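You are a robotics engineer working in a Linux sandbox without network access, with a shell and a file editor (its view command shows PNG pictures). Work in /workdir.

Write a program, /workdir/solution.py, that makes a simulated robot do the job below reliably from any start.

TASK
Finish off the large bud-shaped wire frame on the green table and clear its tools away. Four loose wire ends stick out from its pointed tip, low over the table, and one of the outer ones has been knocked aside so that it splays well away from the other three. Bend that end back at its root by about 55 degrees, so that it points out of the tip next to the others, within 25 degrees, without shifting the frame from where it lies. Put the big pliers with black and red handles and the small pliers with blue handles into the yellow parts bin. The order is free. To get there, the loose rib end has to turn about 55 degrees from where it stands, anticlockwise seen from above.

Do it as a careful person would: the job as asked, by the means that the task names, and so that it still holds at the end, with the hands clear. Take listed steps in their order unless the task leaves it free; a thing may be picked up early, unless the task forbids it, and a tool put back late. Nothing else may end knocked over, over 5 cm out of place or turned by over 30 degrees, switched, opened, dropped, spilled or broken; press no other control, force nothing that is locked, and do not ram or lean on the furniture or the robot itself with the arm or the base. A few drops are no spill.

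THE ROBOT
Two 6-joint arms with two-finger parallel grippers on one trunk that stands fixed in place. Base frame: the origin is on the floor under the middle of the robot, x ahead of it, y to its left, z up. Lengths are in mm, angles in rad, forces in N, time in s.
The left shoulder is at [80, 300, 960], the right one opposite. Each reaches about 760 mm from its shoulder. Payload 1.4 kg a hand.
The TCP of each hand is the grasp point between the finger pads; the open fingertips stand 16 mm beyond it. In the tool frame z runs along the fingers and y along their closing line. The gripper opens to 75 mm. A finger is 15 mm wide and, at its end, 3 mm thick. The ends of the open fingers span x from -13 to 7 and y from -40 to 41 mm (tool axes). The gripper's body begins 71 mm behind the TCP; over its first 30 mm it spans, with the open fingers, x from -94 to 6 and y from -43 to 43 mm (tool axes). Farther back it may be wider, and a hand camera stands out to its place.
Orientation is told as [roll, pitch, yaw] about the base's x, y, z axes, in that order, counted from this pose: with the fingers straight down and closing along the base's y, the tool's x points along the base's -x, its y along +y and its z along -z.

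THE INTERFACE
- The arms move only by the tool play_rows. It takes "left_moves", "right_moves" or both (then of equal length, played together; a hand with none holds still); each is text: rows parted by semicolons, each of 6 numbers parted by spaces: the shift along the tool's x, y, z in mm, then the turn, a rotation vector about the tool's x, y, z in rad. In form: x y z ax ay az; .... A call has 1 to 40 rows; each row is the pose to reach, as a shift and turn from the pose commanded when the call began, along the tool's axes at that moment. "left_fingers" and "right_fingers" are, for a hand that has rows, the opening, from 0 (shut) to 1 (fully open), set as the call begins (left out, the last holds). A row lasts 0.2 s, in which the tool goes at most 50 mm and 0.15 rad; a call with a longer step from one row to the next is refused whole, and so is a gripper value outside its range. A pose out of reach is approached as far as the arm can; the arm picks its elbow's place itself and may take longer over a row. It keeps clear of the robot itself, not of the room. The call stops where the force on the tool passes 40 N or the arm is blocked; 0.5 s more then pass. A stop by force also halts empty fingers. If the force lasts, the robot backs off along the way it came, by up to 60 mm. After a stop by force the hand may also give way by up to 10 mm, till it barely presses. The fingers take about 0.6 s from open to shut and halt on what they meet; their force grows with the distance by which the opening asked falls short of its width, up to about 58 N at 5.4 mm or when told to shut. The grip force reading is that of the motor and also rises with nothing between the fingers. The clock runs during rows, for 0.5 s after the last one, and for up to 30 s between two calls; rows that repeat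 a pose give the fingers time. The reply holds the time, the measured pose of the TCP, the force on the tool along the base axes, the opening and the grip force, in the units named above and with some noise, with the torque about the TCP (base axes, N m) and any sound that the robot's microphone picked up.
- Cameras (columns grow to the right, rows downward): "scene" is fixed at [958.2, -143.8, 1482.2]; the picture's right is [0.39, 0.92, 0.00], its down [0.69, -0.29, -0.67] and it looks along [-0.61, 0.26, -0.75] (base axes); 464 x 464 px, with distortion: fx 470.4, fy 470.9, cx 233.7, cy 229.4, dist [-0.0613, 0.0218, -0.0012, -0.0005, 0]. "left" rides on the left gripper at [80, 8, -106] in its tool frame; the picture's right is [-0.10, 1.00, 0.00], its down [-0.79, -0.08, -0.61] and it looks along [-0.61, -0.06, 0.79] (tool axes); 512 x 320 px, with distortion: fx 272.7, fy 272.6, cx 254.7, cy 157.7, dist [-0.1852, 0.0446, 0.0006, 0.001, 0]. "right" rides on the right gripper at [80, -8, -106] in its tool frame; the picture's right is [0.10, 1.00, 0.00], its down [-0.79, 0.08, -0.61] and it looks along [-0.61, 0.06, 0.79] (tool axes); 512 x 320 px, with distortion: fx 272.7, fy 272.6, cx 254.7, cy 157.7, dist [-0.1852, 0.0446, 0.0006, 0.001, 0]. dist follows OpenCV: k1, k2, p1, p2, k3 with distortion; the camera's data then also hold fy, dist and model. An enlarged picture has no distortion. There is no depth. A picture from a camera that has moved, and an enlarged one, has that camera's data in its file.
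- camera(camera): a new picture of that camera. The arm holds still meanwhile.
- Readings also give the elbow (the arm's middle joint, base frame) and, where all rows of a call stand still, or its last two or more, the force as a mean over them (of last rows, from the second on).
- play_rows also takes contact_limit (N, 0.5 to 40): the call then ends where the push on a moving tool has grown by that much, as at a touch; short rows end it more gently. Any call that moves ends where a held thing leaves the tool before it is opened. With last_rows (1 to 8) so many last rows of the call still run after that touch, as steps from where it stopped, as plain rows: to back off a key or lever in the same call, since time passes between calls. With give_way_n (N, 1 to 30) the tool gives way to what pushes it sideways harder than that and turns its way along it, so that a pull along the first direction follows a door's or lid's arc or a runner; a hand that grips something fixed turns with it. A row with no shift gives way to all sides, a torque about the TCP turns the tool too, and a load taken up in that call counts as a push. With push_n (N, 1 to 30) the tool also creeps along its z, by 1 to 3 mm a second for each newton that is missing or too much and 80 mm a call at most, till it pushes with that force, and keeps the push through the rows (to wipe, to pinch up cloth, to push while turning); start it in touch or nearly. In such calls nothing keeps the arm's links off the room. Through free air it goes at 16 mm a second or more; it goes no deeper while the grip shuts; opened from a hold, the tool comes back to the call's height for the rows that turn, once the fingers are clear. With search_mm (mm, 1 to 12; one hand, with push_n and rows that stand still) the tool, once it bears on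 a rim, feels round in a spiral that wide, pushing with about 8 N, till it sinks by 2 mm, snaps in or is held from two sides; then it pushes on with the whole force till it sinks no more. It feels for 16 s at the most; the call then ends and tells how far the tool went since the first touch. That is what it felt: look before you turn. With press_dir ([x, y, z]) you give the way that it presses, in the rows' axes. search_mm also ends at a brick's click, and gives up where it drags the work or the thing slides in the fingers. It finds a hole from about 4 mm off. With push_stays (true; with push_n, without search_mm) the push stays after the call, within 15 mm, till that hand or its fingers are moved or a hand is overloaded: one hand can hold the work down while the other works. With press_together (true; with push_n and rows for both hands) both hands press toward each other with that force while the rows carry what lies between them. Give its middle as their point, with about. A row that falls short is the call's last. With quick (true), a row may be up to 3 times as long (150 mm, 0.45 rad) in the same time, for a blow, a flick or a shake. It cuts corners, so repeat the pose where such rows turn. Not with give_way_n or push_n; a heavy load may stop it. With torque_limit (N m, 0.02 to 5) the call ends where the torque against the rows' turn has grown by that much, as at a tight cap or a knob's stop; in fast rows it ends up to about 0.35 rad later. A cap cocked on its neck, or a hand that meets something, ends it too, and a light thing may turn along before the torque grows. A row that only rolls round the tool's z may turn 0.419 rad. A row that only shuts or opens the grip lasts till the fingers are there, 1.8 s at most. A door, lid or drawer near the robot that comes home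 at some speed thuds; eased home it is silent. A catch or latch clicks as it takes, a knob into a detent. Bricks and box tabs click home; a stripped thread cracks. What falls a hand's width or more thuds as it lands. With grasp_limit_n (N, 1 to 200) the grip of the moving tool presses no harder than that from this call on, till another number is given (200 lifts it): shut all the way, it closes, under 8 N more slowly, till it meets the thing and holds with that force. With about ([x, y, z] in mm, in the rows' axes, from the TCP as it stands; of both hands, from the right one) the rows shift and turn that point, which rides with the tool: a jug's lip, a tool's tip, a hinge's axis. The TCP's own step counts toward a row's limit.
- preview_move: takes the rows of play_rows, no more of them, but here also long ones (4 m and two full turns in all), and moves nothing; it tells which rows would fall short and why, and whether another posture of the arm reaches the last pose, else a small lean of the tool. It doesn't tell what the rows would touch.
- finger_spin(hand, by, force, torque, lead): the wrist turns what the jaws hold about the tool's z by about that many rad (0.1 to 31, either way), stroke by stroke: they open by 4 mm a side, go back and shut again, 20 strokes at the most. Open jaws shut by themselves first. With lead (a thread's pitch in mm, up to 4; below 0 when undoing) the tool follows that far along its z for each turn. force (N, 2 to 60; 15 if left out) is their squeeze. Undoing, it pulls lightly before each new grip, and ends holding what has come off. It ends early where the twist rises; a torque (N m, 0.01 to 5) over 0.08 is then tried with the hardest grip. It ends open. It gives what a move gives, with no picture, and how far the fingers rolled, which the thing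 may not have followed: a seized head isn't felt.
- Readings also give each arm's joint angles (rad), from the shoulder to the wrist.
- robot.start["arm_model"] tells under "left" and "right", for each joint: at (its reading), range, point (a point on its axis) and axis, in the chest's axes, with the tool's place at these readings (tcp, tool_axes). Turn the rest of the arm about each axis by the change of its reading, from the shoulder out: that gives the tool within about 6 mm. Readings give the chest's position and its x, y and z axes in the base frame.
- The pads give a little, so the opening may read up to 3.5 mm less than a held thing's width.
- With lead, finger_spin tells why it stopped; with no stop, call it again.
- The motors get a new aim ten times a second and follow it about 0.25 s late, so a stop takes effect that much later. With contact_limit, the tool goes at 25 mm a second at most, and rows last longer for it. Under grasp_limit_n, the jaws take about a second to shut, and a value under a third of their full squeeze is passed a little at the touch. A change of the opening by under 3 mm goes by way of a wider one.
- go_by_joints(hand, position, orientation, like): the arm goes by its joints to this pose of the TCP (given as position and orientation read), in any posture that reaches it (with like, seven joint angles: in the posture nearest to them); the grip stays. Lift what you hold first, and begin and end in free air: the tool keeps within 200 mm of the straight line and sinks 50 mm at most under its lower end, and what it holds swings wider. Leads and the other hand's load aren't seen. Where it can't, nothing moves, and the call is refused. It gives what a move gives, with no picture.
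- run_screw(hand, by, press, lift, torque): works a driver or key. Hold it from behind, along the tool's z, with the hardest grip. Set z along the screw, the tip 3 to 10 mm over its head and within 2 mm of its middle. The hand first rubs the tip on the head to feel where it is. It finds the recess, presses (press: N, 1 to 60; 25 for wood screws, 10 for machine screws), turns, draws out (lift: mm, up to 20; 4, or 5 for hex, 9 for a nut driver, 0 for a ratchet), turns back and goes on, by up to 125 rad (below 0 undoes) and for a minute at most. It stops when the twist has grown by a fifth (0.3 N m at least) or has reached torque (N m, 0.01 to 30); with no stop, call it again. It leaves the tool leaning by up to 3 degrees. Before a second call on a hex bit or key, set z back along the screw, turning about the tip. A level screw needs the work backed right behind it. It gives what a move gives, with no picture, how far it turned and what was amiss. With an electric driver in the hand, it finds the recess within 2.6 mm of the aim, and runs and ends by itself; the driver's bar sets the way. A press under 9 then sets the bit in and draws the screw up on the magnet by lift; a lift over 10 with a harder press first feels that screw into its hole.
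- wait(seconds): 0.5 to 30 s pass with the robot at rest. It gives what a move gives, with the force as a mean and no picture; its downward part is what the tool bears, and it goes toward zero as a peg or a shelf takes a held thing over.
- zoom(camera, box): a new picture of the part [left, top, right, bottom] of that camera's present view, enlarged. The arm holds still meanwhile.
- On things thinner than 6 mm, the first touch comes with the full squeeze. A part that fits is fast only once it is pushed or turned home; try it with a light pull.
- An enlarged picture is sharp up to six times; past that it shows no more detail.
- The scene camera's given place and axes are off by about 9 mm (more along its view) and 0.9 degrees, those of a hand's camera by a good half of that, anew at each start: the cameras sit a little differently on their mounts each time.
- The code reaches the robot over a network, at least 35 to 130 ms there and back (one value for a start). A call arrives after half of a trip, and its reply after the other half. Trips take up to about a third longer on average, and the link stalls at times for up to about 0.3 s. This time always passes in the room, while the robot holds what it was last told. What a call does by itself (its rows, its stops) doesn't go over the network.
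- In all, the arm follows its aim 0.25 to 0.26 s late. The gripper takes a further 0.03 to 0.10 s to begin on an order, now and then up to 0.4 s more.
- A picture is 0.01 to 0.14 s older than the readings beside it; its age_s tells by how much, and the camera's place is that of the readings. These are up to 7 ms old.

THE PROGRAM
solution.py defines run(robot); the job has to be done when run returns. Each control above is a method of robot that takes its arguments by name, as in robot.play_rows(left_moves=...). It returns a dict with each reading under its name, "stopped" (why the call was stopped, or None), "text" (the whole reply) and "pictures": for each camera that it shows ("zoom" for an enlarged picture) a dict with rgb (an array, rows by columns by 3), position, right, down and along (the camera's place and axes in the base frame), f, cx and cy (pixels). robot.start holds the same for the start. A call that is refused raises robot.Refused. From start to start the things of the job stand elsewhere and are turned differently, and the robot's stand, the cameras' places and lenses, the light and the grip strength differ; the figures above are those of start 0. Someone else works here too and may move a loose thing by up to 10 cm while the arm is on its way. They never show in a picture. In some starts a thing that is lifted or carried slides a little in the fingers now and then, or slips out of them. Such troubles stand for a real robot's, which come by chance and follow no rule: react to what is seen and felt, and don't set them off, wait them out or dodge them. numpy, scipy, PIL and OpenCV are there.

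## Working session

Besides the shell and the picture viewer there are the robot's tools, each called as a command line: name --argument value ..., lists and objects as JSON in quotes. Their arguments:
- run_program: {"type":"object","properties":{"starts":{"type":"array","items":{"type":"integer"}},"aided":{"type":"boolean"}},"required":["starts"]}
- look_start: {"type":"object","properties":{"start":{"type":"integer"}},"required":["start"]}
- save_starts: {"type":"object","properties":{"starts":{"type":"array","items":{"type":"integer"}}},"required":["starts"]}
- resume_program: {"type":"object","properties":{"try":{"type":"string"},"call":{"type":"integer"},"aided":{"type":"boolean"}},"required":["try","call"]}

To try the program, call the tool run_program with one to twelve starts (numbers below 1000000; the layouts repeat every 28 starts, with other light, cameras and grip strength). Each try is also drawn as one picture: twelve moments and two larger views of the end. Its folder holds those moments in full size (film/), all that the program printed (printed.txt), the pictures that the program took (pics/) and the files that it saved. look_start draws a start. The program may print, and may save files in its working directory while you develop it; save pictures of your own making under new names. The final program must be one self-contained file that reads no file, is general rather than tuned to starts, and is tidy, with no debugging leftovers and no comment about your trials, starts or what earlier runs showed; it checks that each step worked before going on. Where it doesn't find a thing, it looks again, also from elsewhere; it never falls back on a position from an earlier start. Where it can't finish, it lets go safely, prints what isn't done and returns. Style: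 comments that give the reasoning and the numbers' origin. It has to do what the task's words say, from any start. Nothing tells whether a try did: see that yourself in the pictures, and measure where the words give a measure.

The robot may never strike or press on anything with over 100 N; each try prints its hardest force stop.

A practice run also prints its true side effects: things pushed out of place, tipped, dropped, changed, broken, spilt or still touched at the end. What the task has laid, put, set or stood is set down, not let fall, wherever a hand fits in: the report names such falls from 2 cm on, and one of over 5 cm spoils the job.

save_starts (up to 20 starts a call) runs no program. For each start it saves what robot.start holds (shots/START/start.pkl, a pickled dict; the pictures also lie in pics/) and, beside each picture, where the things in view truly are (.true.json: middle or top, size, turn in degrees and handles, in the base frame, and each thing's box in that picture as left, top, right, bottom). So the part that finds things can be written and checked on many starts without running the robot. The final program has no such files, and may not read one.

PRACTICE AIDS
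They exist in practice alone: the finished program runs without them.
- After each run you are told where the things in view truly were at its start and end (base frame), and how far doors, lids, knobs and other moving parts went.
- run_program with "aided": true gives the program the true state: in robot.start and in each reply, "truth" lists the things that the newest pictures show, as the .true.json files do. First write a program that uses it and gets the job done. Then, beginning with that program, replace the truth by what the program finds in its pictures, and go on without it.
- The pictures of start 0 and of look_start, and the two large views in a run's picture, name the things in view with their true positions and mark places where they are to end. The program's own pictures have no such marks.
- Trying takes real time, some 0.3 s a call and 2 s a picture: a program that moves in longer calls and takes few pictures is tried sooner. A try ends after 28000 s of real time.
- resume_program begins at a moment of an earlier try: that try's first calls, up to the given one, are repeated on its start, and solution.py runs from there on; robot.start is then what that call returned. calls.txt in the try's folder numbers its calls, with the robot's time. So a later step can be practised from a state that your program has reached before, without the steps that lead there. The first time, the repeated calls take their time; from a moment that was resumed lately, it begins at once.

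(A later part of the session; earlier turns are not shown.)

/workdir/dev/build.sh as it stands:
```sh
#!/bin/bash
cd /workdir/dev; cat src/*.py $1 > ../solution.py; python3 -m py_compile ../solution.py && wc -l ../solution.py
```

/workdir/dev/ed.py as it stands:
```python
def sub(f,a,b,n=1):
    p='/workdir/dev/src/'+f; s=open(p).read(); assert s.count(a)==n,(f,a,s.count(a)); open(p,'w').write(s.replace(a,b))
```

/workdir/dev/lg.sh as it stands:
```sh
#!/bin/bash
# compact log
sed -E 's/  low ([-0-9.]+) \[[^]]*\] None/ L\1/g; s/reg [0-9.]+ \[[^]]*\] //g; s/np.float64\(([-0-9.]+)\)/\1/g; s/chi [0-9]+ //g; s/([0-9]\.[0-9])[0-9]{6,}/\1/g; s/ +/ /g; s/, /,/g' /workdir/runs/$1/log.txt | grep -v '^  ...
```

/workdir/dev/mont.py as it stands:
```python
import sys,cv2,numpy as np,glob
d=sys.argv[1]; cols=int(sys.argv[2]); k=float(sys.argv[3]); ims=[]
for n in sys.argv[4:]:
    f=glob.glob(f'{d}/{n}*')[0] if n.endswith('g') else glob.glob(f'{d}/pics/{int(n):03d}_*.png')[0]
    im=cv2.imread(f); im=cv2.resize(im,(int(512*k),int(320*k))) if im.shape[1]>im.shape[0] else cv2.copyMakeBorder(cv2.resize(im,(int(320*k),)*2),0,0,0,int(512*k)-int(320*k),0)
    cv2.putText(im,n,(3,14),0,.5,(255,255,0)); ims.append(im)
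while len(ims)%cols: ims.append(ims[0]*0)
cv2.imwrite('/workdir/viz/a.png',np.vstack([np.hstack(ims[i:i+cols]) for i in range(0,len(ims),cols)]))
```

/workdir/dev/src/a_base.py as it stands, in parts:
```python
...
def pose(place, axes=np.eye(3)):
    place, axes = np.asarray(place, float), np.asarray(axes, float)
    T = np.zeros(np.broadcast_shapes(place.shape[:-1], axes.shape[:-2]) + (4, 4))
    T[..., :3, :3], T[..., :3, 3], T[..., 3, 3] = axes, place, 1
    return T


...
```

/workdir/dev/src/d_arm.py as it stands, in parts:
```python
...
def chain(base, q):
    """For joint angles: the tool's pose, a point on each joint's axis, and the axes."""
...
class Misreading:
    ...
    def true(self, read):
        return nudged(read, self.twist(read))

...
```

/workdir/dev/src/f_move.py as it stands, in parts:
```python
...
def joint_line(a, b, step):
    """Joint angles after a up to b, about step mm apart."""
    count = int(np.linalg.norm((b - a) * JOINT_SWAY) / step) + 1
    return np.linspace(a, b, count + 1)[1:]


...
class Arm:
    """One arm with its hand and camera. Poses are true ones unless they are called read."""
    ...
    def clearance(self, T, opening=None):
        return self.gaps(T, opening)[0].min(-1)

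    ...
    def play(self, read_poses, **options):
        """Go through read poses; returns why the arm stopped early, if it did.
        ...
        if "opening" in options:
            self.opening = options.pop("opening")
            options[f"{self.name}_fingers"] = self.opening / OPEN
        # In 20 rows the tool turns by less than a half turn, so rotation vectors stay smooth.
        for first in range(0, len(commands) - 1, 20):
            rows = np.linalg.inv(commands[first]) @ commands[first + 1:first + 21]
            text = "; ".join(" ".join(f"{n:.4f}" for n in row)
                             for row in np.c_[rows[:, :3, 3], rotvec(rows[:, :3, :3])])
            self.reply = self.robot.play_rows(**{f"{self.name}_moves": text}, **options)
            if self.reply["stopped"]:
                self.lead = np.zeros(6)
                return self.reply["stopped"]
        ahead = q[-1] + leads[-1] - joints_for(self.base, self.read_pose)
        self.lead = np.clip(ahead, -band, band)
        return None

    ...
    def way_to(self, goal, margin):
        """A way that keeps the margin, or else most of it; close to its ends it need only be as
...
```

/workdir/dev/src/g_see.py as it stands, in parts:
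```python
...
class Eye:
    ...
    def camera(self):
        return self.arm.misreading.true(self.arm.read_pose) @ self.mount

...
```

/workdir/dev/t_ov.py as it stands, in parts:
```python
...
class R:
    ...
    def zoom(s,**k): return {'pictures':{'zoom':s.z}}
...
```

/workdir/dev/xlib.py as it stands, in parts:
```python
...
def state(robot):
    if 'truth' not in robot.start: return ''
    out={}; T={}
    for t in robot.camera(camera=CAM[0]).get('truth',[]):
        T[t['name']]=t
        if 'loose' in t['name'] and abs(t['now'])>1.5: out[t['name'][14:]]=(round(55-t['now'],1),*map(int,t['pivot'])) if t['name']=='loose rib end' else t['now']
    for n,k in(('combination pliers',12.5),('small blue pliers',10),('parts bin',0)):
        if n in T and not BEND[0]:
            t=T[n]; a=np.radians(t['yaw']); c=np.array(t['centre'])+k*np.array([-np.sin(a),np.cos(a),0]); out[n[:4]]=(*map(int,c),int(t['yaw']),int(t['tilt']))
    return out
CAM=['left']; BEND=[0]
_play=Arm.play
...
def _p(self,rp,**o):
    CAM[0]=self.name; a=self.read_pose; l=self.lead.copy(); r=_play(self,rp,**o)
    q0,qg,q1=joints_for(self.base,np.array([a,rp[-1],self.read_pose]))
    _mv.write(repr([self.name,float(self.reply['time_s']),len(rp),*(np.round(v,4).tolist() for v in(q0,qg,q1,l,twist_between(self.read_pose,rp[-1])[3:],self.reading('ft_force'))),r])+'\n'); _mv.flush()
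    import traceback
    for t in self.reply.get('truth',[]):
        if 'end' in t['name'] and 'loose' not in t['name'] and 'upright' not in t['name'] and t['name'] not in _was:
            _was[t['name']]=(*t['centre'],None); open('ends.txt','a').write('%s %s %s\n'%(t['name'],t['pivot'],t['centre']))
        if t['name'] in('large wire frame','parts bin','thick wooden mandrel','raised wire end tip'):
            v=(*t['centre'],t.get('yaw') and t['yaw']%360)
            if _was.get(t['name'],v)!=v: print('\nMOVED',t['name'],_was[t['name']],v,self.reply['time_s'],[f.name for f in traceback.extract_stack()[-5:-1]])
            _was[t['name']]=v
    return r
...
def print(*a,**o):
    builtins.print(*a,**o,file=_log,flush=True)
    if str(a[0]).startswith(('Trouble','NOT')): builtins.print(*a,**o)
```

run_program --starts '[1008,1011,1012,1013,1015,1016]'

```text
start 1008: the program ran to its end; ended at 2821 s after 1508 calls; force stops 1, the hardest at 41 N; side effects: scrap tray was pushed out of place; picture: runs/040_start1008/film.png
truly, at the start (base frame, mm): combination pliers middle [385.0, 214.0, 728.0], turned -71.0 degrees; scrap tray top [395.0, -140.0, 724.0], turned -180.0 degrees; small blue pliers middle [426.0, 388.0, 727.0], turned -159.0 degrees; parts bin middle [395.0, -140.0, 782.0], turned -180.0 degrees; loose rib end tip middle [717.0, -167.0, 777.0], turned to -0.0 degrees (shut 0.0, open 178.0); pliers handle middle [404.0, 236.0, 728.0], turned to 1.0 degrees (shut 0.0, open 32.0); loose rib end middle middle [709.0, -125.0, 771.0], turned to -0.0 degrees (shut 0.0, open 178.0); loose rib end tip middle [742.0, -142.0, 760.0], turned to -0.0 degrees (shut 0.0, open 178.0); red lamp cord middle [148.0, -549.0, 1093.0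]; pliers handle middle [444.0, 368.0, 726.0], turned to 6.0 degrees (shut 0.0, open 32.0)
truly, at the end (base frame, mm): loose rib end middle [718.0, -104.0, 757.0], turned to 9.1 degrees (shut 0.0, open 178.0); combination pliers middle [422.0, 127.0, 728.0], turned -92.0 degrees; scrap tray top [447.0, -297.0, 10.0], turned 98.0 degrees; small blue pliers middle [426.0, 388.0, 727.0], turned -159.0 degrees; thick wooden mandrel middle [485.0, 480.0, 780.0], turned -180.0 degrees; red lamp cord middle [148.0, -549.0, 1093.0]; pliers handle middle [444.0, 368.0, 726.0], turned to 6.0 degrees (shut 0.0, open 32.0); pliers handle middle [448.0, 141.0, 728.0], turned to -0.0 degrees (shut 0.0, open 32.0); small started wire frame middle [615.0, 600.0, 770.0], turned 180.0 degrees
truly, parts that move: loose rib end tip turns from 0 (shut) to 178 (open) degrees: -0 at the start, -0 to -0 on the way, -0 at the end; pliers handle turns from 0 (shut) to 32 (open) degrees: 1 at the start, 1 to 1 on the way, 1 at the end; loose rib end middle turns from 0 (shut) to 178 (open) degrees: -0 at the start, -0 to -0 on the way, -0 at the end; loose rib end tip turns from 0 (shut) to 178 (open) degrees: -0 at the start, -0 to -0 on the way, -0 at the end; pliers handle turns from 0 (shut) to 32 (open) degrees: 6 at the start, 6 to 6 on the way, 6 at the end; loose rib end tip turns from 0 (shut) to 178 (open) degrees: -0 at the start, -0 to -0 on the way, -0 at the end; raised wire end middle turns from 0 (shut) to 178 (open) degrees: 0 at the start, 0 to 0 on the way, 0 at the end; loose rib end tip turns from 0 (shut) to 178 (open) degrees: -0 at the start, -0 to -0 on the way, -0 at the end
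Trouble: the parts bin isn't where it was.
Trouble: the parts bin can't be found.
Trouble: the parts bin can't be found.
Trouble: the parts bin can't be found.
Trouble: the parts bin can't be found.
Trouble: the parts bin can't be found.
Trouble: the parts bin can't be found.
Trouble: the parts bin can't be found.
Trouble: the parts bin can't be found.
Trouble: the parts bin can't be found.
NOT DONE: The big pliers are not in the bin.
Trouble: the parts bin can't be found.
Trouble: the parts bin can't be found.
Trouble: the parts bin can't be found.
Trouble: the parts bin can't be found.
Trouble: the parts bin can't be found.
Trouble: the parts bin can't be found.
Trouble: the parts bin can't be found.
Trouble: the parts bin can't be found.
Trouble: the parts bin can't be found.
Trouble: the parts bin can't be found.
NOT DONE: The blue pliers are not in the bin.
Trouble: the parts bin can't be found.

start 1011: the program ran to its end; ended at 618 s after 302 calls; force stops 0; side effects: none; picture: runs/040_start1011/film.png
truly, at the start (base frame, mm): combination pliers middle [364.0, 62.0, 728.0], turned 47.0 degrees; scrap tray top [402.0, -190.0, 724.0], turned -180.0 degrees; small blue pliers middle [425.0, 388.0, 727.0], turned -89.0 degrees; parts bin middle [402.0, -190.0, 782.0], turned -180.0 degrees; thick wooden mandrel middle [492.0, 430.0, 780.0], turned -180.0 degrees; pliers handle middle [450.0, 398.0, 726.0], turned to 6.0 degrees (shut 0.0, open 32.0); upright wire end tip middle [535.0, 529.0, 876.0], turned to -0.0 degrees (shut 0.0, open 178.0); upright wire end middle middle [537.0, 530.0, 849.0], turned to -0.0 degrees (shut 0.0, open 178.0); upright wire end middle [538.0, 530.0, 827.0], turned to -0.0 degrees (shut 0.0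, open 178.0); pliers handle middle [335.0, 69.0, 728.0], turned to 1.0 degrees (shut 0.0, open 32.0); small started wire frame middle [622.0, 550.0, 770.0], turned 180.0 degrees; large wire frame middle [688.0, 34.0, 870.0], turned -180.0 degrees; upright wire end middle middle [707.0, 570.0, 852.0], turned to 0.0 degrees (shut 0.0, open 178.0); upright wire end tip middle [709.0, 571.0, 882.0], turned to -0.0 degrees (shut 0.0, open 178.0)
truly, at the end (base frame, mm): loose rib end middle [677.0, -128.0, 757.0], turned to 1.4 degrees (shut 0.0, open 178.0); combination pliers middle [372.0, -194.0, 732.0], turned -85.0 degrees; scrap tray top [402.0, -190.0, 724.0], turned -180.0 degrees; small blue pliers middle [419.0, -191.0, 740.0], turned -94.0 degrees; thick wooden mandrel middle [492.0, 430.0, 780.0], turned -180.0 degrees; parts bin middle [402.0, -190.0, 782.0], turned -180.0 degrees; red lamp cord middle [98.0, -599.0, 1093.0]; pliers handle middle [398.0, -178.0, 732.0], turned to 2.9 degrees (shut 0.0, open 32.0); pliers handle middle [438.0, -180.0, 732.0], turned to 0.6 degrees (shut 0.0, open 32.0); small started wire frame middle [622.0, 550.0, 770.0], turned 180.0 degrees; loose rib end tip middle [660.0, -179.0, 759.0], turned to -2.1 degrees (shut 0.0, open 178.0)
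truly, parts that move: pliers handle turns from 0 (shut) to 32 (open) degrees: 6 at the start, 6 to 6 on the way, 6 at the end; upright wire end tip turns from 0 (shut) to 178 (open) degrees: -0 at the start, -0 to -0 on the way, -0 at the end; upright wire end middle turns from 0 (shut) to 178 (open) degrees: -0 at the start, -0 to -0 on the way, -0 at the end; upright wire end turns from 0 (shut) to 178 (open) degrees: -0 at the start, -0 to -0 on the way, -0 at the end; pliers handle turns from 0 (shut) to 32 (open) degrees: 1 at the start, 1 to 1 on the way, 1 at the end; upright wire end middle turns from 0 (shut) to 178 (open) degrees: 0 at the start, 0 to 0 on the way, 0 at the end; upright wire end tip turns from 0 (shut) to 178 (open) degrees: -0 at the start, -0 to -0 on the way, -0 at the end; straight wire end middle turns from 0 (shut) to 178 (open) degrees: -0 at the start, -0 to -0 on the way, -0 at the end

start 1012: the program ran to its end; ended at 474 s after 228 calls; force stops 0; side effects: none; picture: runs/040_start1012/film.png
truly, at the start (base frame, mm): combination pliers middle [318.0, 185.0, 728.0], turned -86.0 degrees; scrap tray top [370.0, -88.0, 724.0], turned -180.0 degrees; small blue pliers middle [319.0, 415.0, 727.0], turned 83.0 degrees; parts bin middle [370.0, -88.0, 782.0], turned -180.0 degrees; pliers handle middle [343.0, 201.0, 728.0], turned to 1.0 degrees (shut 0.0, open 32.0); pliers handle middle [293.0, 408.0, 726.0], turned to 6.0 degrees (shut 0.0, open 32.0); red lamp cord middle [98.0, -549.0, 1093.0]
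truly, at the end (base frame, mm): loose rib end middle [647.0, -25.0, 757.0], turned to 3.2 degrees (shut 0.0, open 178.0); combination pliers middle [387.0, -89.0, 732.0], turned -90.0 degrees; scrap tray top [370.0, -88.0, 724.0], turned 180.0 degrees; small blue pliers middle [378.0, -84.0, 744.0], turned -83.0 degrees; thick wooden mandrel middle [460.0, 532.0, 780.0], turned -180.0 degrees; upright wire end tip middle [503.0, 631.0, 876.0], turned to -0.0 degrees (shut 0.0, open 178.0); red lamp cord middle [98.0, -549.0, 1093.0]; upright wire end middle middle [505.0, 632.0, 849.0], turned to -0.0 degrees (shut 0.0, open 178.0); upright wire end tip middle [611.0, 565.0, 879.0], turned to -0.0 degrees (shut 0.0, open 178.0); upright wire end middle middle [610.0, 567.0, 851.0], turned to -0.0 degrees (shut 0.0, open 178.0); parts bin middle [370.0, -88.0, 782.0], turned 180.0 degrees; large wire frame middle [658.0, 137.0, 870.0], turned 180.0 degrees; small started wire frame middle [590.0, 652.0, 770.0], turned 180.0 degrees; pliers handle middle [397.0, -71.0, 737.0], turned to 1.6 degrees (shut 0.0, open 32.0); pliers handle middle [411.0, -74.0, 732.0], turned to 0.0 degrees (shut 0.0, open 32.0); short hooked wire end middle middle [733.0, 144.0, 988.0], turned to 0.1 degrees (shut 0.0, open 178.0)
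truly, parts that move: pliers handle turns from 0 (shut) to 32 (open) degrees: 1 at the start, 0.2 to 1 on the way, 0.2 at the end; pliers handle turns from 0 (shut) to 32 (open) degrees: 6 at the start, 5.3 to 6 on the way, 5.3 at the end; raised wire end tip turns from 0 (shut) to 178 (open) degrees: -0 at the start, -0 to -0 on the way, -0 at the end; loose rib end tip turns from 0 (shut) to 178 (open) degrees: -0 at the start, -0 to -0 on the way, -0 at the end; loose rib end tip turns from 0 (shut) to 178 (open) degrees: -0 at the start, -0 to -0 on the way, -0 at the end; loose rib end middle turns from 0 (shut) to 178 (open) degrees: -0 at the start, -0 to -0 on the way, -0 at the end; loose rib end middle turns from 0 (shut) to 178 (open) degrees: -0 at the start, -0 to -0 on the way, -0 at the end; straight wire end tip turns from 0 (shut) to 178 (open) degrees: -0 at the start, -0 to -0 on the way, -0 at the end

start 1013: the program ran to its end; ended at 512 s after 239 calls; force stops 0; side effects: none; picture: runs/040_start1013/film.png
truly, at the start (base frame, mm): combination pliers middle [410.0, 141.0, 728.0], turned -94.0 degrees; scrap tray top [394.0, -190.0, 724.0], turned -180.0 degrees; small blue pliers middle [403.0, 369.0, 727.0], turned -98.0 degrees; parts bin middle [394.0, -190.0, 782.0], turned -180.0 degrees; pliers handle middle [429.0, 375.0, 726.0], turned to 6.0 degrees (shut 0.0, open 32.0); thick wooden mandrel middle [484.0, 430.0, 780.0], turned -180.0 degrees; pliers handle middle [437.0, 153.0, 728.0], turned to 1.0 degrees (shut 0.0, open 32.0); upright wire end middle middle [529.0, 530.0, 849.0], turned to -0.0 degrees (shut 0.0, open 178.0); upright wire end middle [530.0, 530.0, 827.0], turned to -0.0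 degrees (shut 0.0, open 178.0); small started wire frame middle [614.0, 550.0, 770.0], turned 180.0 degrees; large wire frame middle [680.0, 34.0, 870.0], turned -180.0 degrees; upright wire end middle middle [699.0, 570.0, 852.0], turned to 0.0 degrees (shut 0.0, open 178.0); upright wire end tip middle [701.0, 571.0, 882.0], turned to -0.0 degrees (shut 0.0, open 178.0); red lamp cord middle [148.0, -599.0, 1093.0]
truly, at the end (base frame, mm): loose rib end middle [672.0, -129.0, 757.0], turned to 0.3 degrees (shut 0.0, open 178.0); combination pliers middle [413.0, -197.0, 732.0], turned -89.0 degrees; scrap tray top [394.0, -191.0, 724.0], turned 180.0 degrees; small blue pliers middle [408.0, -188.0, 747.0], turned -84.0 degrees; thick wooden mandrel middle [484.0, 430.0, 780.0], turned -180.0 degrees; parts bin middle [394.0, -191.0, 782.0], turned 180.0 degrees; red lamp cord middle [148.0, -599.0, 1093.0]; pliers handle middle [424.0, -176.0, 737.0], turned to 0.0 degrees (shut 0.0, open 32.0); pliers handle middle [438.0, -183.0, 732.0], turned to 0.4 degrees (shut 0.0, open 32.0); small started wire frame middle [614.0, 550.0, 770.0], turned 180.0 degrees; loose rib end tip middle [653.0, -179.0, 753.0], turned to -2.0 degrees (shut 0.0, open 178.0); loose rib end tip middle [683.0, -210.0, 752.0], turned to -0.1 degrees (shut 0.0, open 178.0)
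truly, parts that move: pliers handle turns from 0 (shut) to 32 (open) degrees: 6 at the start, 5.7 to 6 on the way, 5.7 at the end; pliers handle turns from 0 (shut) to 32 (open) degrees: 1 at the start, 1 to 1 on the way, 1 at the end; upright wire end middle turns from 0 (shut) to 178 (open) degrees: -0 at the start, -0 to -0 on the way, -0 at the end; upright wire end turns from 0 (shut) to 178 (open) degrees: -0 at the start, -0 to -0 on the way, -0 at the end; upright wire end middle turns from 0 (shut) to 178 (open) degrees: 0 at the start, 0 to 0 on the way, 0 at the end; upright wire end tip turns from 0 (shut) to 178 (open) degrees: -0 at the start, -0 to -0 on the way, -0 at the end; straight wire end tip turns from 0 (shut) to 178 (open) degrees: -0 at the start, -0 to -0 on the way, -0 at the end; straight wire end middle turns from 0 (shut) to 178 (open) degrees: -0 at the start, -0 to -0 on the way, -0 at the end

start 1015: the program ran to its end; ended at 678 s after 310 calls; force stops 0; side effects: none; picture: runs/040_start1015/film.png
truly, at the start (base frame, mm): combination pliers middle [426.0, 145.0, 728.0], turned -97.0 degrees; scrap tray top [420.0, -114.0, 724.0], turned -180.0 degrees; small blue pliers middle [385.0, 395.0, 727.0], turned 88.0 degrees; pliers handle middle [359.0, 386.0, 726.0], turned to 6.0 degrees (shut 0.0, open 32.0); pliers handle middle [454.0, 155.0, 728.0], turned to 1.0 degrees (shut 0.0, open 32.0); parts bin middle [420.0, -114.0, 782.0], turned -180.0 degrees; thick wooden mandrel middle [510.0, 506.0, 780.0], turned -180.0 degrees; upright wire end tip middle [661.0, 539.0, 879.0], turned to -0.0 degrees (shut 0.0, open 178.0); upright wire end middle middle [660.0, 541.0, 851.0], turned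 to -0.0 degrees (shut 0.0, open 178.0); large wire frame middle [706.0, 110.0, 870.0], turned -180.0 degrees; red lamp cord middle [148.0, -549.0, 1093.0]; small started wire frame middle [640.0, 626.0, 770.0], turned 180.0 degrees; short hooked wire end middle middle [782.0, 116.0, 988.0], turned to 0.0 degrees (shut 0.0, open 178.0); short hooked wire end tip middle [793.0, 115.0, 997.0], turned to -0.0 degrees (shut 0.0, open 178.0)
truly, at the end (base frame, mm): loose rib end middle [697.0, -51.0, 757.0], turned to 7.9 degrees (shut 0.0, open 178.0); combination pliers middle [384.0, -132.0, 732.0], turned 92.0 degrees; scrap tray top [410.0, -124.0, 724.0], turned -179.0 degrees; small blue pliers middle [427.0, -130.0, 731.0], turned -95.0 degrees; red lamp cord middle [148.0, -549.0, 1093.0]; thick wooden mandrel middle [510.0, 506.0, 780.0], turned -180.0 degrees; parts bin middle [410.0, -124.0, 782.0], turned -179.0 degrees; pliers handle middle [360.0, -147.0, 732.0], turned to 0.0 degrees (shut 0.0, open 32.0); pliers handle middle [448.0, -121.0, 730.0], turned to -0.0 degrees (shut 0.0, open 32.0); small started wire frame middle [640.0, 626.0, 770.0], turned 180.0 degrees
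truly, parts that move: pliers handle turns from 0 (shut) to 32 (open) degrees: 6 at the start, 6 to 6 on the way, 6 at the end; pliers handle turns from 0 (shut) to 32 (open) degrees: 1 at the start, 1 to 1 on the way, 1 at the end; upright wire end tip turns from 0 (shut) to 178 (open) degrees: -0 at the start, -0 to -0 on the way, -0 at the end; upright wire end middle turns from 0 (shut) to 178 (open) degrees: -0 at the start, -0 to -0 on the way, -0 at the end; short hooked wire end middle turns from 0 (shut) to 178 (open) degrees: 0 at the start, 0 to 0 on the way, 0 at the end; short hooked wire end tip turns from 0 (shut) to 178 (open) degrees: -0 at the start, -0 to -0 on the way, -0 at the end; raised wire end middle turns from 0 (shut) to 178 (open) degrees: 0 at the start, 0 to 0 on the way, 0 at the end; raised wire end tip turns from 0 (shut) to 178 (open) degrees: -0 at the start, -0 to -0 on the way, -0 at the end

start 1016: the program ran to its end; ended at 678 s after 290 calls; force stops 0; side effects: none; picture: runs/040_start1016/film.png
truly, at the start (base frame, mm): combination pliers middle [299.0, 142.0, 728.0], turned -90.0 degrees; scrap tray top [320.0, -113.0, 724.0], turned -180.0 degrees; small blue pliers middle [322.0, 445.0, 727.0], turned -106.0 degrees; pliers handle middle [325.0, 156.0, 728.0], turned to 1.0 degrees (shut 0.0, open 32.0); pliers handle middle [349.0, 448.0, 726.0], turned to 6.0 degrees (shut 0.0, open 32.0); parts bin middle [320.0, -113.0, 782.0], turned -180.0 degrees; thick wooden mandrel middle [410.0, 507.0, 780.0], turned -180.0 degrees; large wire frame middle [606.0, 111.0, 870.0], turned -180.0 degrees; upright wire end tip middle [561.0, 540.0, 879.0], turned to -0.0 degrees (shut 0.0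, open 178.0); upright wire end middle middle [560.0, 542.0, 851.0], turned to -0.0 degrees (shut 0.0, open 178.0); loose rib end tip middle [547.0, -62.0, 782.0], turned to -0.0 degrees (shut 0.0, open 178.0); upright wire end middle [560.0, 543.0, 828.0], turned to -0.0 degrees (shut 0.0, open 178.0); small started wire frame middle [540.0, 627.0, 770.0], turned 180.0 degrees
truly, at the end (base frame, mm): loose rib end middle [595.0, -51.0, 757.0], turned to 1.9 degrees (shut 0.0, open 178.0); combination pliers middle [292.0, -117.0, 732.0], turned -89.0 degrees; scrap tray top [320.0, -113.0, 724.0], turned -180.0 degrees; small blue pliers middle [310.0, -122.0, 747.0], turned 88.0 degrees; thick wooden mandrel middle [410.0, 507.0, 780.0], turned -180.0 degrees; red lamp cord middle [48.0, -549.0, 1093.0]; parts bin middle [320.0, -113.0, 782.0], turned -180.0 degrees; small started wire frame middle [540.0, 627.0, 770.0], turned 180.0 degrees; pliers handle middle [285.0, -131.0, 747.0], turned to 6.0 degrees (shut 0.0, open 32.0); large wire frame middle [606.0, 111.0, 870.0], turned 180.0 degrees; pliers handle middle [316.0, -102.0, 732.0], turned to 0.0 degrees (shut 0.0, open 32.0)
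truly, parts that move: pliers handle turns from 0 (shut) to 32 (open) degrees: 1 at the start, 1 to 1 on the way, 1 at the end; pliers handle turns from 0 (shut) to 32 (open) degrees: 6 at the start, 6 to 6 on the way, 6 at the end; upright wire end tip turns from 0 (shut) to 178 (open) degrees: -0 at the start, -0 to -0 on the way, -0 at the end; upright wire end middle turns from 0 (shut) to 178 (open) degrees: -0 at the start, -0 to -0 on the way, -0 at the end; loose rib end tip turns from 0 (shut) to 178 (open) degrees: -0 at the start, -0 to -0 on the way, -0 at the end; upright wire end turns from 0 (shut) to 178 (open) degrees: -0 at the start, -0 to -0 on the way, -0 at the end; straight wire end tip turns from 0 (shut) to 178 (open) degrees: -0 at the start, -0 to -0 on the way, -0 at the end; straight wire end middle turns from 0 (shut) to 178 (open) degrees: -0 at the start, -0 to -0 on the way, -0 at the end
```

View /workdir/runs/040_start1008/film.png

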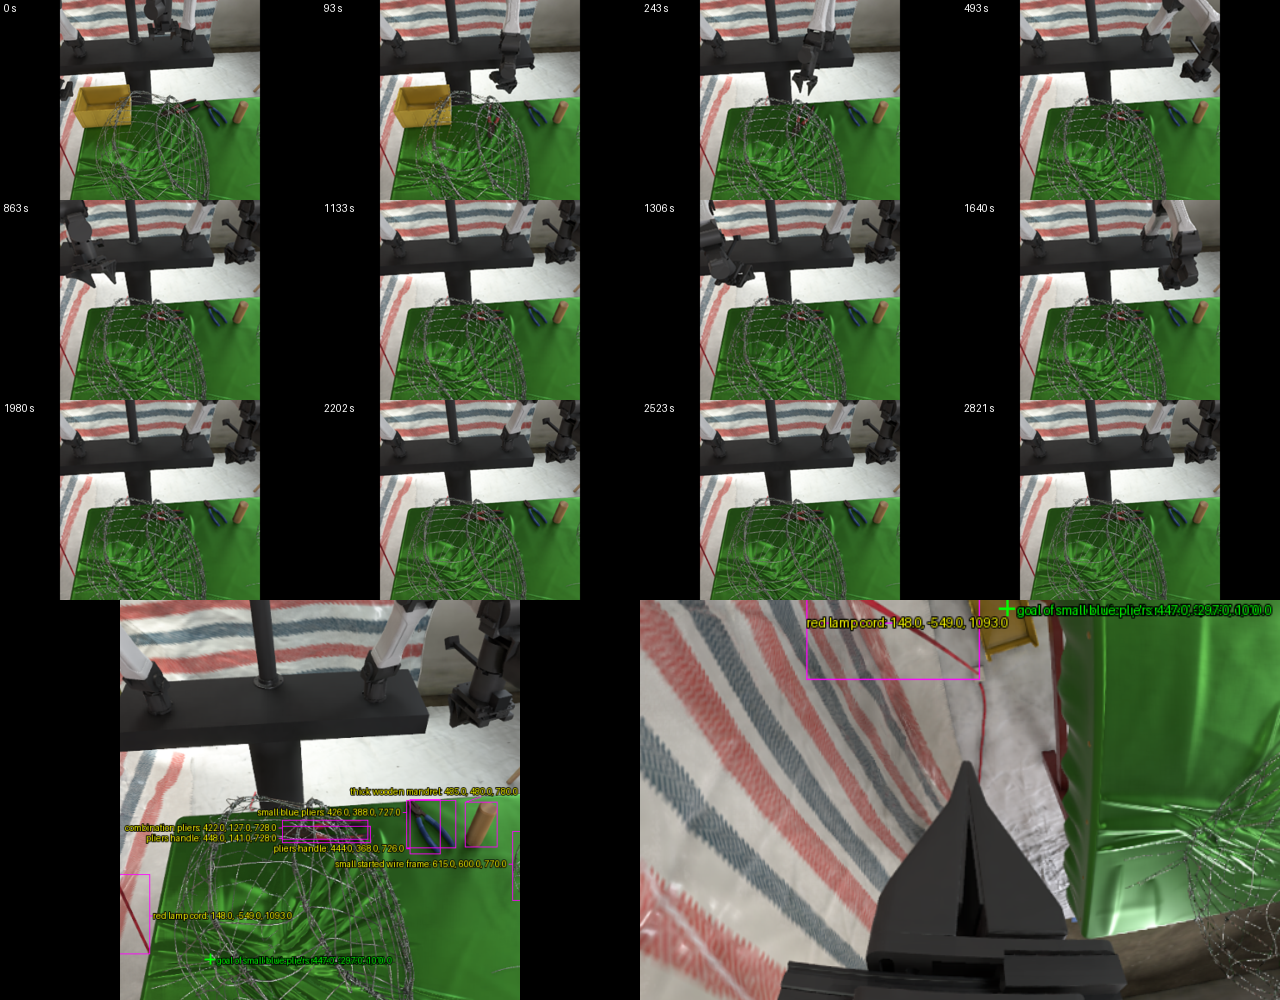

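```bash
cd /workdir; head -75 runs/040_start1008/calls.txt | tr '\n' ';' | sed 's/ s / /g; s/play_rows/P/g'; echo; ls runs/040_start1008/pics | grep png | head -30 | tr '\n' ' '; ls runs/040_start1008
```

```text
1 1.8 camera;2 3.5 zoom;3 18.8 P;4 19.9 wait;5 19.9 zoom;6 22.4 P;7 22.4 zoom;8 24.0 P;9 24.1 zoom;10 28.1 P;11 29.2 wait;12 29.2 zoom;13 33.5 P;14 35.6 P;15 36.6 wait;16 36.7 zoom;17 39.0 P;18 39.1 zoom;19 40.5 P;20 40.6 zoom;21 44.4 P;22 45.5 wait;23 45.5 zoom;24 49.7 P;25 52.0 P;26 53.1 wait;27 53.2 zoom;28 54.4 wait;29 54.4 camera;30 59.6 P;31 61.7 P;32 62.7 wait;33 62.8 zoom;34 64.0 wait;35 64.2 camera;36 75.3 P;37 79.9 P;38 81.0 wait;39 81.0 zoom;40 82.3 P;41 83.4 wait;42 83.5 camera;43 86.6 P;44 87.6 wait;45 87.7 camera;46 93.5 P;47 94.5 wait;48 94.6 camera;49 107.1 P;50 110.7 P;51 111.8 wait;52 111.9 zoom;53 113.1 wait;54 113.2 camera;55 116.6 P;56 117.7 wait;57 117.8 camera;58 120.1 P;59 121.3 P;60 122.7 P;61 123.8 P;62 125.0 P;63 126.2 P;64 127.2 P;65 128.6 P;66 130.0 P;67 131.9 P;68 133.5 P;69 135.1 P;70 136.2 wait;71 136.2 camera;72 147.9 P;73 150.7 P;74 153.3 P;75 154.4 wait;
000_left.png 000_right.png 000_scene.png 001_scene.png 002_zoom.png 006_zoom.png 008_zoom.png 011_zoom.png 015_zoom.png 020_zoom.png 022_zoom.png 024_zoom.png 028_zoom.png 033_zoom.png 035_right.png 040_zoom.png 042_left.png 048_zoom.png 051_left.png 055_left.png 059_left.png 064_zoom.png 067_left.png 070_left.png 087_left.png 093_left.png 1001_right.png 1003_scene.png 1004_zoom.png 1005_zoom.png calls.txt
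film
film.png
pics
printed.txt
solution.py
```

```bash
cd /workdir; sed -n '72,110p' runs/040_start1008/calls.txt | tr '\n' ';' | sed 's/ s / /g; s/play_rows/P/g'; echo; ls runs/040_start1008/pics | grep png | sort -n | sed -n '24,36p' | tr '\n' ' '; rm -f viz/a.png; python3 dev/mont.py runs/040_start1008 3 0.75 35 59 70 87 93 1
```

```text
72 147.9 P;73 150.7 P;74 153.3 P;75 154.4 wait;76 154.4 camera;77 161.2 P;78 162.6 P;79 165.8 P;80 168.6 P;81 171.4 P;82 173.9 P;83 175.9 P;84 177.1 P;85 178.2 P;86 179.2 P;87 180.6 P;88 183.6 P;89 184.7 wait;90 184.7 camera;91 216.1 P;92 217.8 P;93 218.8 wait;94 218.9 zoom;95 220.2 wait;96 220.2 camera;97 222.8 P;98 223.9 P;99 225.0 wait;100 225.1 camera;101 231.1 P;102 232.1 wait;103 232.2 camera;104 241.1 P;105 242.3 P;106 243.4 wait;107 243.4 zoom;108 244.7 wait;109 244.8 camera;110 246.6 P;
070_left.png 087_left.png 093_left.png 110_left.png 115_zoom.png 117_left.png 121_left.png 125_left.png 130_zoom.png 132_left.png 135_left.png 140_zoom.png 142_left.png 
```

View /workdir/viz/a.png

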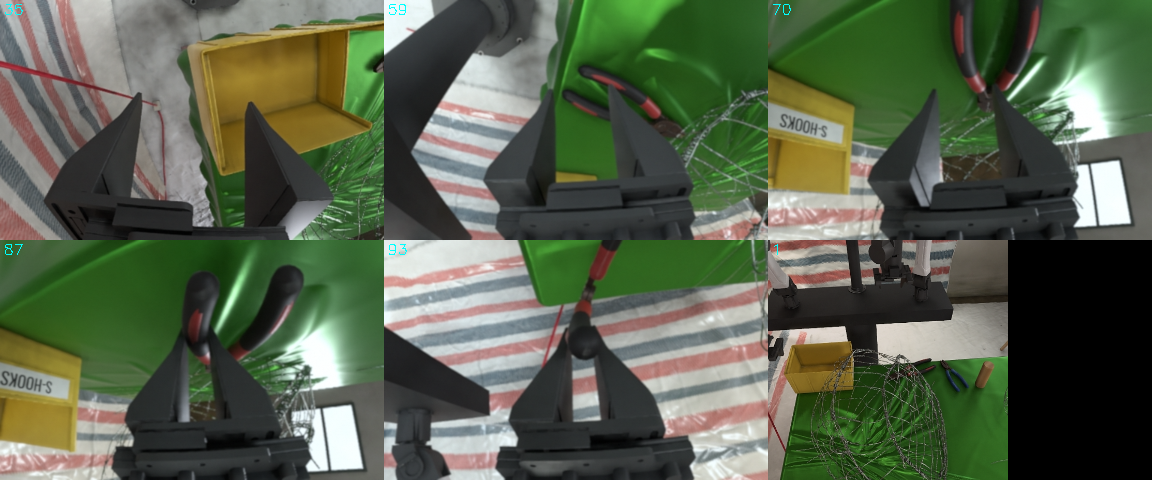

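```bash
cd /workdir/dev; python3 - <<'E'
from ed import sub
sub('../xlib.py',"for t in robot.camera(camera=CAM[0]).get('truth',[]):","for t in LAST[0].get('truth',[]):")
sub('../xlib.py',"CAM=['left'];","LAST=[{}]; CAM=['left'];")
sub('../xlib.py',"r=_play(self,rp,**o)\n","r=_play(self,rp,**o); LAST[0]=self.reply\n")
E
cat > x16.py <<'E'
STEPS=slice(0,1)
import pickle
_go=Arm.go
def _g(self,goal,margin=30.0,step=20.0,**o):
    if not len(self.load): return _go(self,goal,margin,step,**o)
    way=self.way_to(goal,margin)
    q=np.vstack([np.r_[joint_line(a,b,step),[b]] for a,b in zip(way,way[1:])]); P=chain(self.base,q)[0]
    r=self.room; pickle.dump((P,self.true(P),self.load,r.bin,r.frame,goal),open('way%d.pkl'%self.reply['time_s'],'wb'))
    print('\nCARRY',len(way),len(P),'clear',self.clearance(self.true(P)).round().astype(int).tolist(),'bin',r.bin[:3,3])
    for k in range(0,len(P),6):
        st=self.play(P[k:k+6]); print('  ',k,self.pose[:3,3].round(),state(self.robot),st)
    raise SystemExit
Arm.go=_g
_r=run
def run(robot):
    try: _r(robot)
    except SystemExit: pass
E
./build.sh "xlib.py x16.py"
```

```text
2315 ../solution.py
```

run_program --starts '[1008]' --aided true

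```text
start 1008: the program ran to its end; ended at 232 s after 114 calls; force stops 0; side effects: pliers is still touched; picture: runs/041_start1008/film.png
truly, at the start (base frame, mm): combination pliers middle [385.0, 214.0, 728.0], turned -71.0 degrees; scrap tray top [395.0, -140.0, 724.0], turned -180.0 degrees; small blue pliers middle [426.0, 388.0, 727.0], turned -159.0 degrees; parts bin middle [395.0, -140.0, 782.0], turned -180.0 degrees; loose rib end tip middle [717.0, -167.0, 777.0], turned to -0.0 degrees (shut 0.0, open 178.0); pliers handle middle [404.0, 236.0, 728.0], turned to 1.0 degrees (shut 0.0, open 32.0); loose rib end middle middle [709.0, -125.0, 771.0], turned to -0.0 degrees (shut 0.0, open 178.0); loose rib end tip middle [742.0, -142.0, 760.0], turned to -0.0 degrees (shut 0.0, open 178.0); red lamp cord middle [148.0, -549.0, 1093.0]; pliers handle middle [444.0, 368.0, 726.0], turned to 6.0 degrees (shut 0.0, open 32.0)
truly, at the end (base frame, mm): combination pliers middle [402.0, -112.0, 870.0], turned -90.0 degrees; scrap tray top [395.0, -140.0, 724.0], turned -180.0 degrees; small blue pliers middle [426.0, 388.0, 727.0], turned -159.0 degrees; pliers handle middle [428.0, -98.0, 869.0], turned to 1.0 degrees (shut 0.0, open 32.0); parts bin middle [395.0, -140.0, 782.0], turned -180.0 degrees; red lamp cord middle [148.0, -549.0, 1093.0]; loose rib end middle middle [709.0, -125.0, 771.0], turned to -0.0 degrees (shut 0.0, open 178.0); large wire frame middle [681.0, 84.0, 870.0], turned -180.0 degrees; loose rib end tip middle [717.0, -167.0, 777.0], turned to -0.0 degrees (shut 0.0, open 178.0); loose rib end tip middle [742.0, -142.0, 760.0], turned to -0.0 degrees (shut 0.0, open 178.0); short hooked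 wire end middle middle [757.0, 90.0, 988.0], turned to 0.0 degrees (shut 0.0, open 178.0); short hooked wire end tip middle [768.0, 89.0, 997.0], turned to -0.0 degrees (shut 0.0, open 178.0)
truly, parts that move: loose rib end tip turns from 0 (shut) to 178 (open) degrees: -0 at the start, -0 to -0 on the way, -0 at the end; pliers handle turns from 0 (shut) to 32 (open) degrees: 1 at the start, 0.1 to 1 on the way, 0.1 at the end; loose rib end middle turns from 0 (shut) to 178 (open) degrees: -0 at the start, -0 to -0 on the way, -0 at the end; loose rib end tip turns from 0 (shut) to 178 (open) degrees: -0 at the start, -0 to -0 on the way, -0 at the end; pliers handle turns from 0 (shut) to 32 (open) degrees: 6 at the start, 6 to 6 on the way, 6 at the end; loose rib end tip turns from 0 (shut) to 178 (open) degrees: -0 at the start, -0 to -0 on the way, -0 at the end; raised wire end middle turns from 0 (shut) to 178 (open) degrees: 0 at the start, 0 to 0 on the way, 0 at the end; loose rib end tip turns from 0 (shut) to 178 (open) degrees: -0 at the start, -0 to -0 on the way, -0 at the end
Trouble: the left hand was stopped: stopped in row 7 (left hand): the held thing left the tool; the commanded pose is now the measured one.
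```

```bash
cd /workdir; dev/lg.sh 041_start1008 400 | sed -E "s/'part': \([^)]*\)//; s/'smal': \([^)]*\)//"
```

```text
scene share 0.38
bin 0.054 0.104 True [ 392. -139. 720.] 179 mandrel 0.041 [486. 469.] 
survey [675. 83.] [([392.0,-139.0],179),([486.0,469.0],-31),([399.0,211.0],-70),([428.0,372.0],-162)]
fingers [6.4 5.1 6.2] 0.66
fingers [ 3.2 2.8 -2.1] 0.77
bin 0.058 0.158 True [ 390. -138. 723.] 179 
see [1.91] spread 0.04 [393. 209. 724.] -71 
plans [0,38,1,100,1038,1061,1061,1061] left -1.0 [0.15,0.0,-0.99] bring_to_bin False
REST left 1.0 [-0.24,0.27,2.14,0.65,-0.1,1.02] 
see [1.48] spread 0.02 [394. 214. 730.] -71 tight 0.0 False 
see [1.25] spread 0.01 [395. 210. 728.] -71 tight 0.0 False L7.7 L8.2 L8.1 L2.6 eased 0.8 [0. 1.6 2.2]
pick gone 26.5 {'comb': (396,218,728,-71,0),,}
width 16.1 58.0 27.3
Trouble: the left hand was stopped: stopped in row 7 (left hand): the held thing left the tool; the commanded pose is now the measured one.
scene share 0.38
bin 0.055 0.109 True [ 389. -140. 717.] -180 mandrel 0.028 [485. 470.] 
survey [675. 83.] [([389.0,-140.0],-180),([485.0,470.0],-33),([394.0,212.0],-71),([428.0,372.0],-162)]
bin 0.049 0.147 True [ 389. -141. 724.] 180 
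see [1.92] spread 0.02 [382. 215. 728.] -72 mandrel 0.065 [480. 473.] 
plans [0,33,0,16,1051,1061,1061,1061] left -1.0 [0.14,0.0,-0.99] bring_to_bin False
see [1.52] spread 0.03 [386. 216. 729.] -72 tight 0.0 False 
see [1.26] spread 0.02 [386. 213. 728.] -73 tight 0.0 False L8.3 L7.9 L8.1 L3.4 L0.7 eased 0.8 [-1.9 0.6 5.3]
pick gone 28.2 {'comb': (388,220,728,-72,0),,}
width 16.2 57.6 28.3
in hand [0.88,0.87,0.7,0.46] spread 0.02 [ 1.9 1.8 -1.7 -0.5 -1.5 1.2] 16.2 {'comb': (385,222,776,-73,0),,}
placing 0.0 [-21. 4. 13.] lean 4
CARRY 3 42 clear [49,48,44,42,40,33,27,27,30,33,33,34,36,38,38,37,40,47,47,47,48,49,50,51,50,49,49,49,48,46,44,42,40,39,37,36,34,33,31,30,29,29] bin [ 389.1 -141.2 724.2]
 0 [376. 178. 819.] {'comb': (406,145,817,-83,4),,} None
 6 [379. 98. 861.] {'comb': (401,62,862,-93,8),,} None
 12 [353. 23. 909.] {'comb': (367,-16,911,-104,12),,} None
 18 [368. -4. 909.] {'comb': (385,-42,907,-101,10),,} None
 24 [381. -32. 904.] {'comb': (400,-69,899,-97,7),,} None
 30 [388. -58. 894.] {'comb': (411,-94,886,-93,4),,} None
 36 [388. -78. 881.] {'comb': (414,-112,870,-90,2),,} None
```

```bash
cd /workdir/dev; cat > x15.py <<'E'
def run(robot):
    r=robot.start
    builtins.print(r['stopped'],{k:r[k] for k in('left_position','left_orientation','left_grip_width','left_ft_force','left_joint angles')})
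    robot.camera(camera='left'); robot.camera(camera='scene'); r=robot.zoom(camera='scene',box=[0,80,340,340])
    builtins.print([(t['name'],t['centre'],t.get('yaw'),t.get('tilt')) for t in r['truth'] if t['name'] in('combination pliers','parts bin','large wire frame')])
E
./build.sh "xlib.py x15.py"
```

```text
2303 ../solution.py
```

resume_program --try "040_start1008" --call 72 --aided true

```text
start 1008: the program ran to its end; ended at 148 s after 3 calls; force stops 0; side effects: pliers is still touched; picture: runs/042_start1008/film.png
truly, at the start (base frame, mm): combination pliers middle [385.0, 214.0, 728.0], turned -71.0 degrees; scrap tray top [395.0, -140.0, 724.0], turned -180.0 degrees; small blue pliers middle [426.0, 388.0, 727.0], turned -159.0 degrees; parts bin middle [395.0, -140.0, 782.0], turned -180.0 degrees; loose rib end tip middle [717.0, -167.0, 777.0], turned to -0.0 degrees (shut 0.0, open 178.0); pliers handle middle [404.0, 236.0, 728.0], turned to 1.0 degrees (shut 0.0, open 32.0); loose rib end middle middle [709.0, -125.0, 771.0], turned to -0.0 degrees (shut 0.0, open 178.0); loose rib end tip middle [742.0, -142.0, 760.0], turned to -0.0 degrees (shut 0.0, open 178.0); red lamp cord middle [148.0, -549.0, 1093.0]; pliers handle middle [444.0, 368.0, 726.0], turned to 6.0 degrees (shut 0.0, open 32.0)
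truly, at the end (base frame, mm): combination pliers middle [460.0, 2.0, 827.0], turned -51.0 degrees; scrap tray top [392.0, -141.0, 724.0], turned -179.0 degrees; small blue pliers middle [426.0, 388.0, 727.0], turned -159.0 degrees; pliers handle middle [482.0, 44.0, 795.0], turned to 32.0 degrees (shut 0.0, open 32.0); raised wire end middle middle [573.0, 84.0, 977.0], turned to 0.0 degrees (shut 0.0, open 178.0); parts bin middle [392.0, -141.0, 782.0], turned -179.0 degrees; raised wire end tip middle [588.0, 103.0, 987.0], turned to -0.0 degrees (shut 0.0, open 178.0); large wire frame middle [694.0, 51.0, 870.0], turned -168.0 degrees; red lamp cord middle [148.0, -549.0, 1093.0]; loose rib end tip middle [672.0, -131.0, 782.0], turned to -0.0 degrees (shut 0.0, open 178.0); short hooked wire end middle middle [766.0, 73.0, 988.0], turned to 0.0 degrees (shut 0.0, open 178.0); short hooked wire end tip middle [777.0, 75.0, 997.0], turned to -0.0 degrees (shut 0.0, open 178.0); pliers handle middle [444.0, 368.0, 726.0], turned to 6.0 degrees (shut 0.0, open 32.0); loose rib end middle middle [765.0, -147.0, 771.0], turned to -0.0 degrees (shut 0.0, open 178.0); loose rib end tip middle [747.0, -188.0, 752.0], turned to -0.0 degrees (shut 0.0, open 178.0); loose rib end tip middle [782.0, -187.0, 777.0], turned to -0.0 degrees (shut 0.0, open 178.0)
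truly, parts that move: loose rib end tip turns from 0 (shut) to 178 (open) degrees: -0 at the start, -0 to -0 on the way, -0 at the end; pliers handle turns from 0 (shut) to 32 (open) degrees: 1 at the start, 1 to 1 on the way, 1 at the end; loose rib end middle turns from 0 (shut) to 178 (open) degrees: -0 at the start, -0 to -0 on the way, -0 at the end; loose rib end tip turns from 0 (shut) to 178 (open) degrees: -0 at the start, -0 to -0 on the way, -0 at the end; pliers handle turns from 0 (shut) to 32 (open) degrees: 6 at the start, 6 to 6 on the way, 6 at the end; pliers handle turns from 0 (shut) to 32 (open) degrees: 1 at the start, 1 to 1 on the way, 1 at the end; short hooked wire end middle turns from 0 (shut) to 178 (open) degrees: 0 at the start, 0 to 0 on the way, 0 at the end; short hooked wire end tip turns from 0 (shut) to 178 (open) degrees: -0 at the start, -0 to -0 on the way, -0 at the end
None {'left_position': [434.8, 10.2, 873.9], 'left_orientation': [0.291, -0.51, -1.19], 'left_grip_width': 15.5, 'left_ft_force': [-6.0, 6.0, -3.3], 'left_joint angles': [0.709, 0.485, 0.0, 1.723, 0.354, 1.609, -0.415]}
[('combination pliers', [460.0, 2.0, 827.0], -51.0, 52), ('parts bin', [392.0, -141.0, 782.0], -179.0, 0), ('large wire frame', [694.0, 51.0, 870.0], -168.0, 0)]
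```

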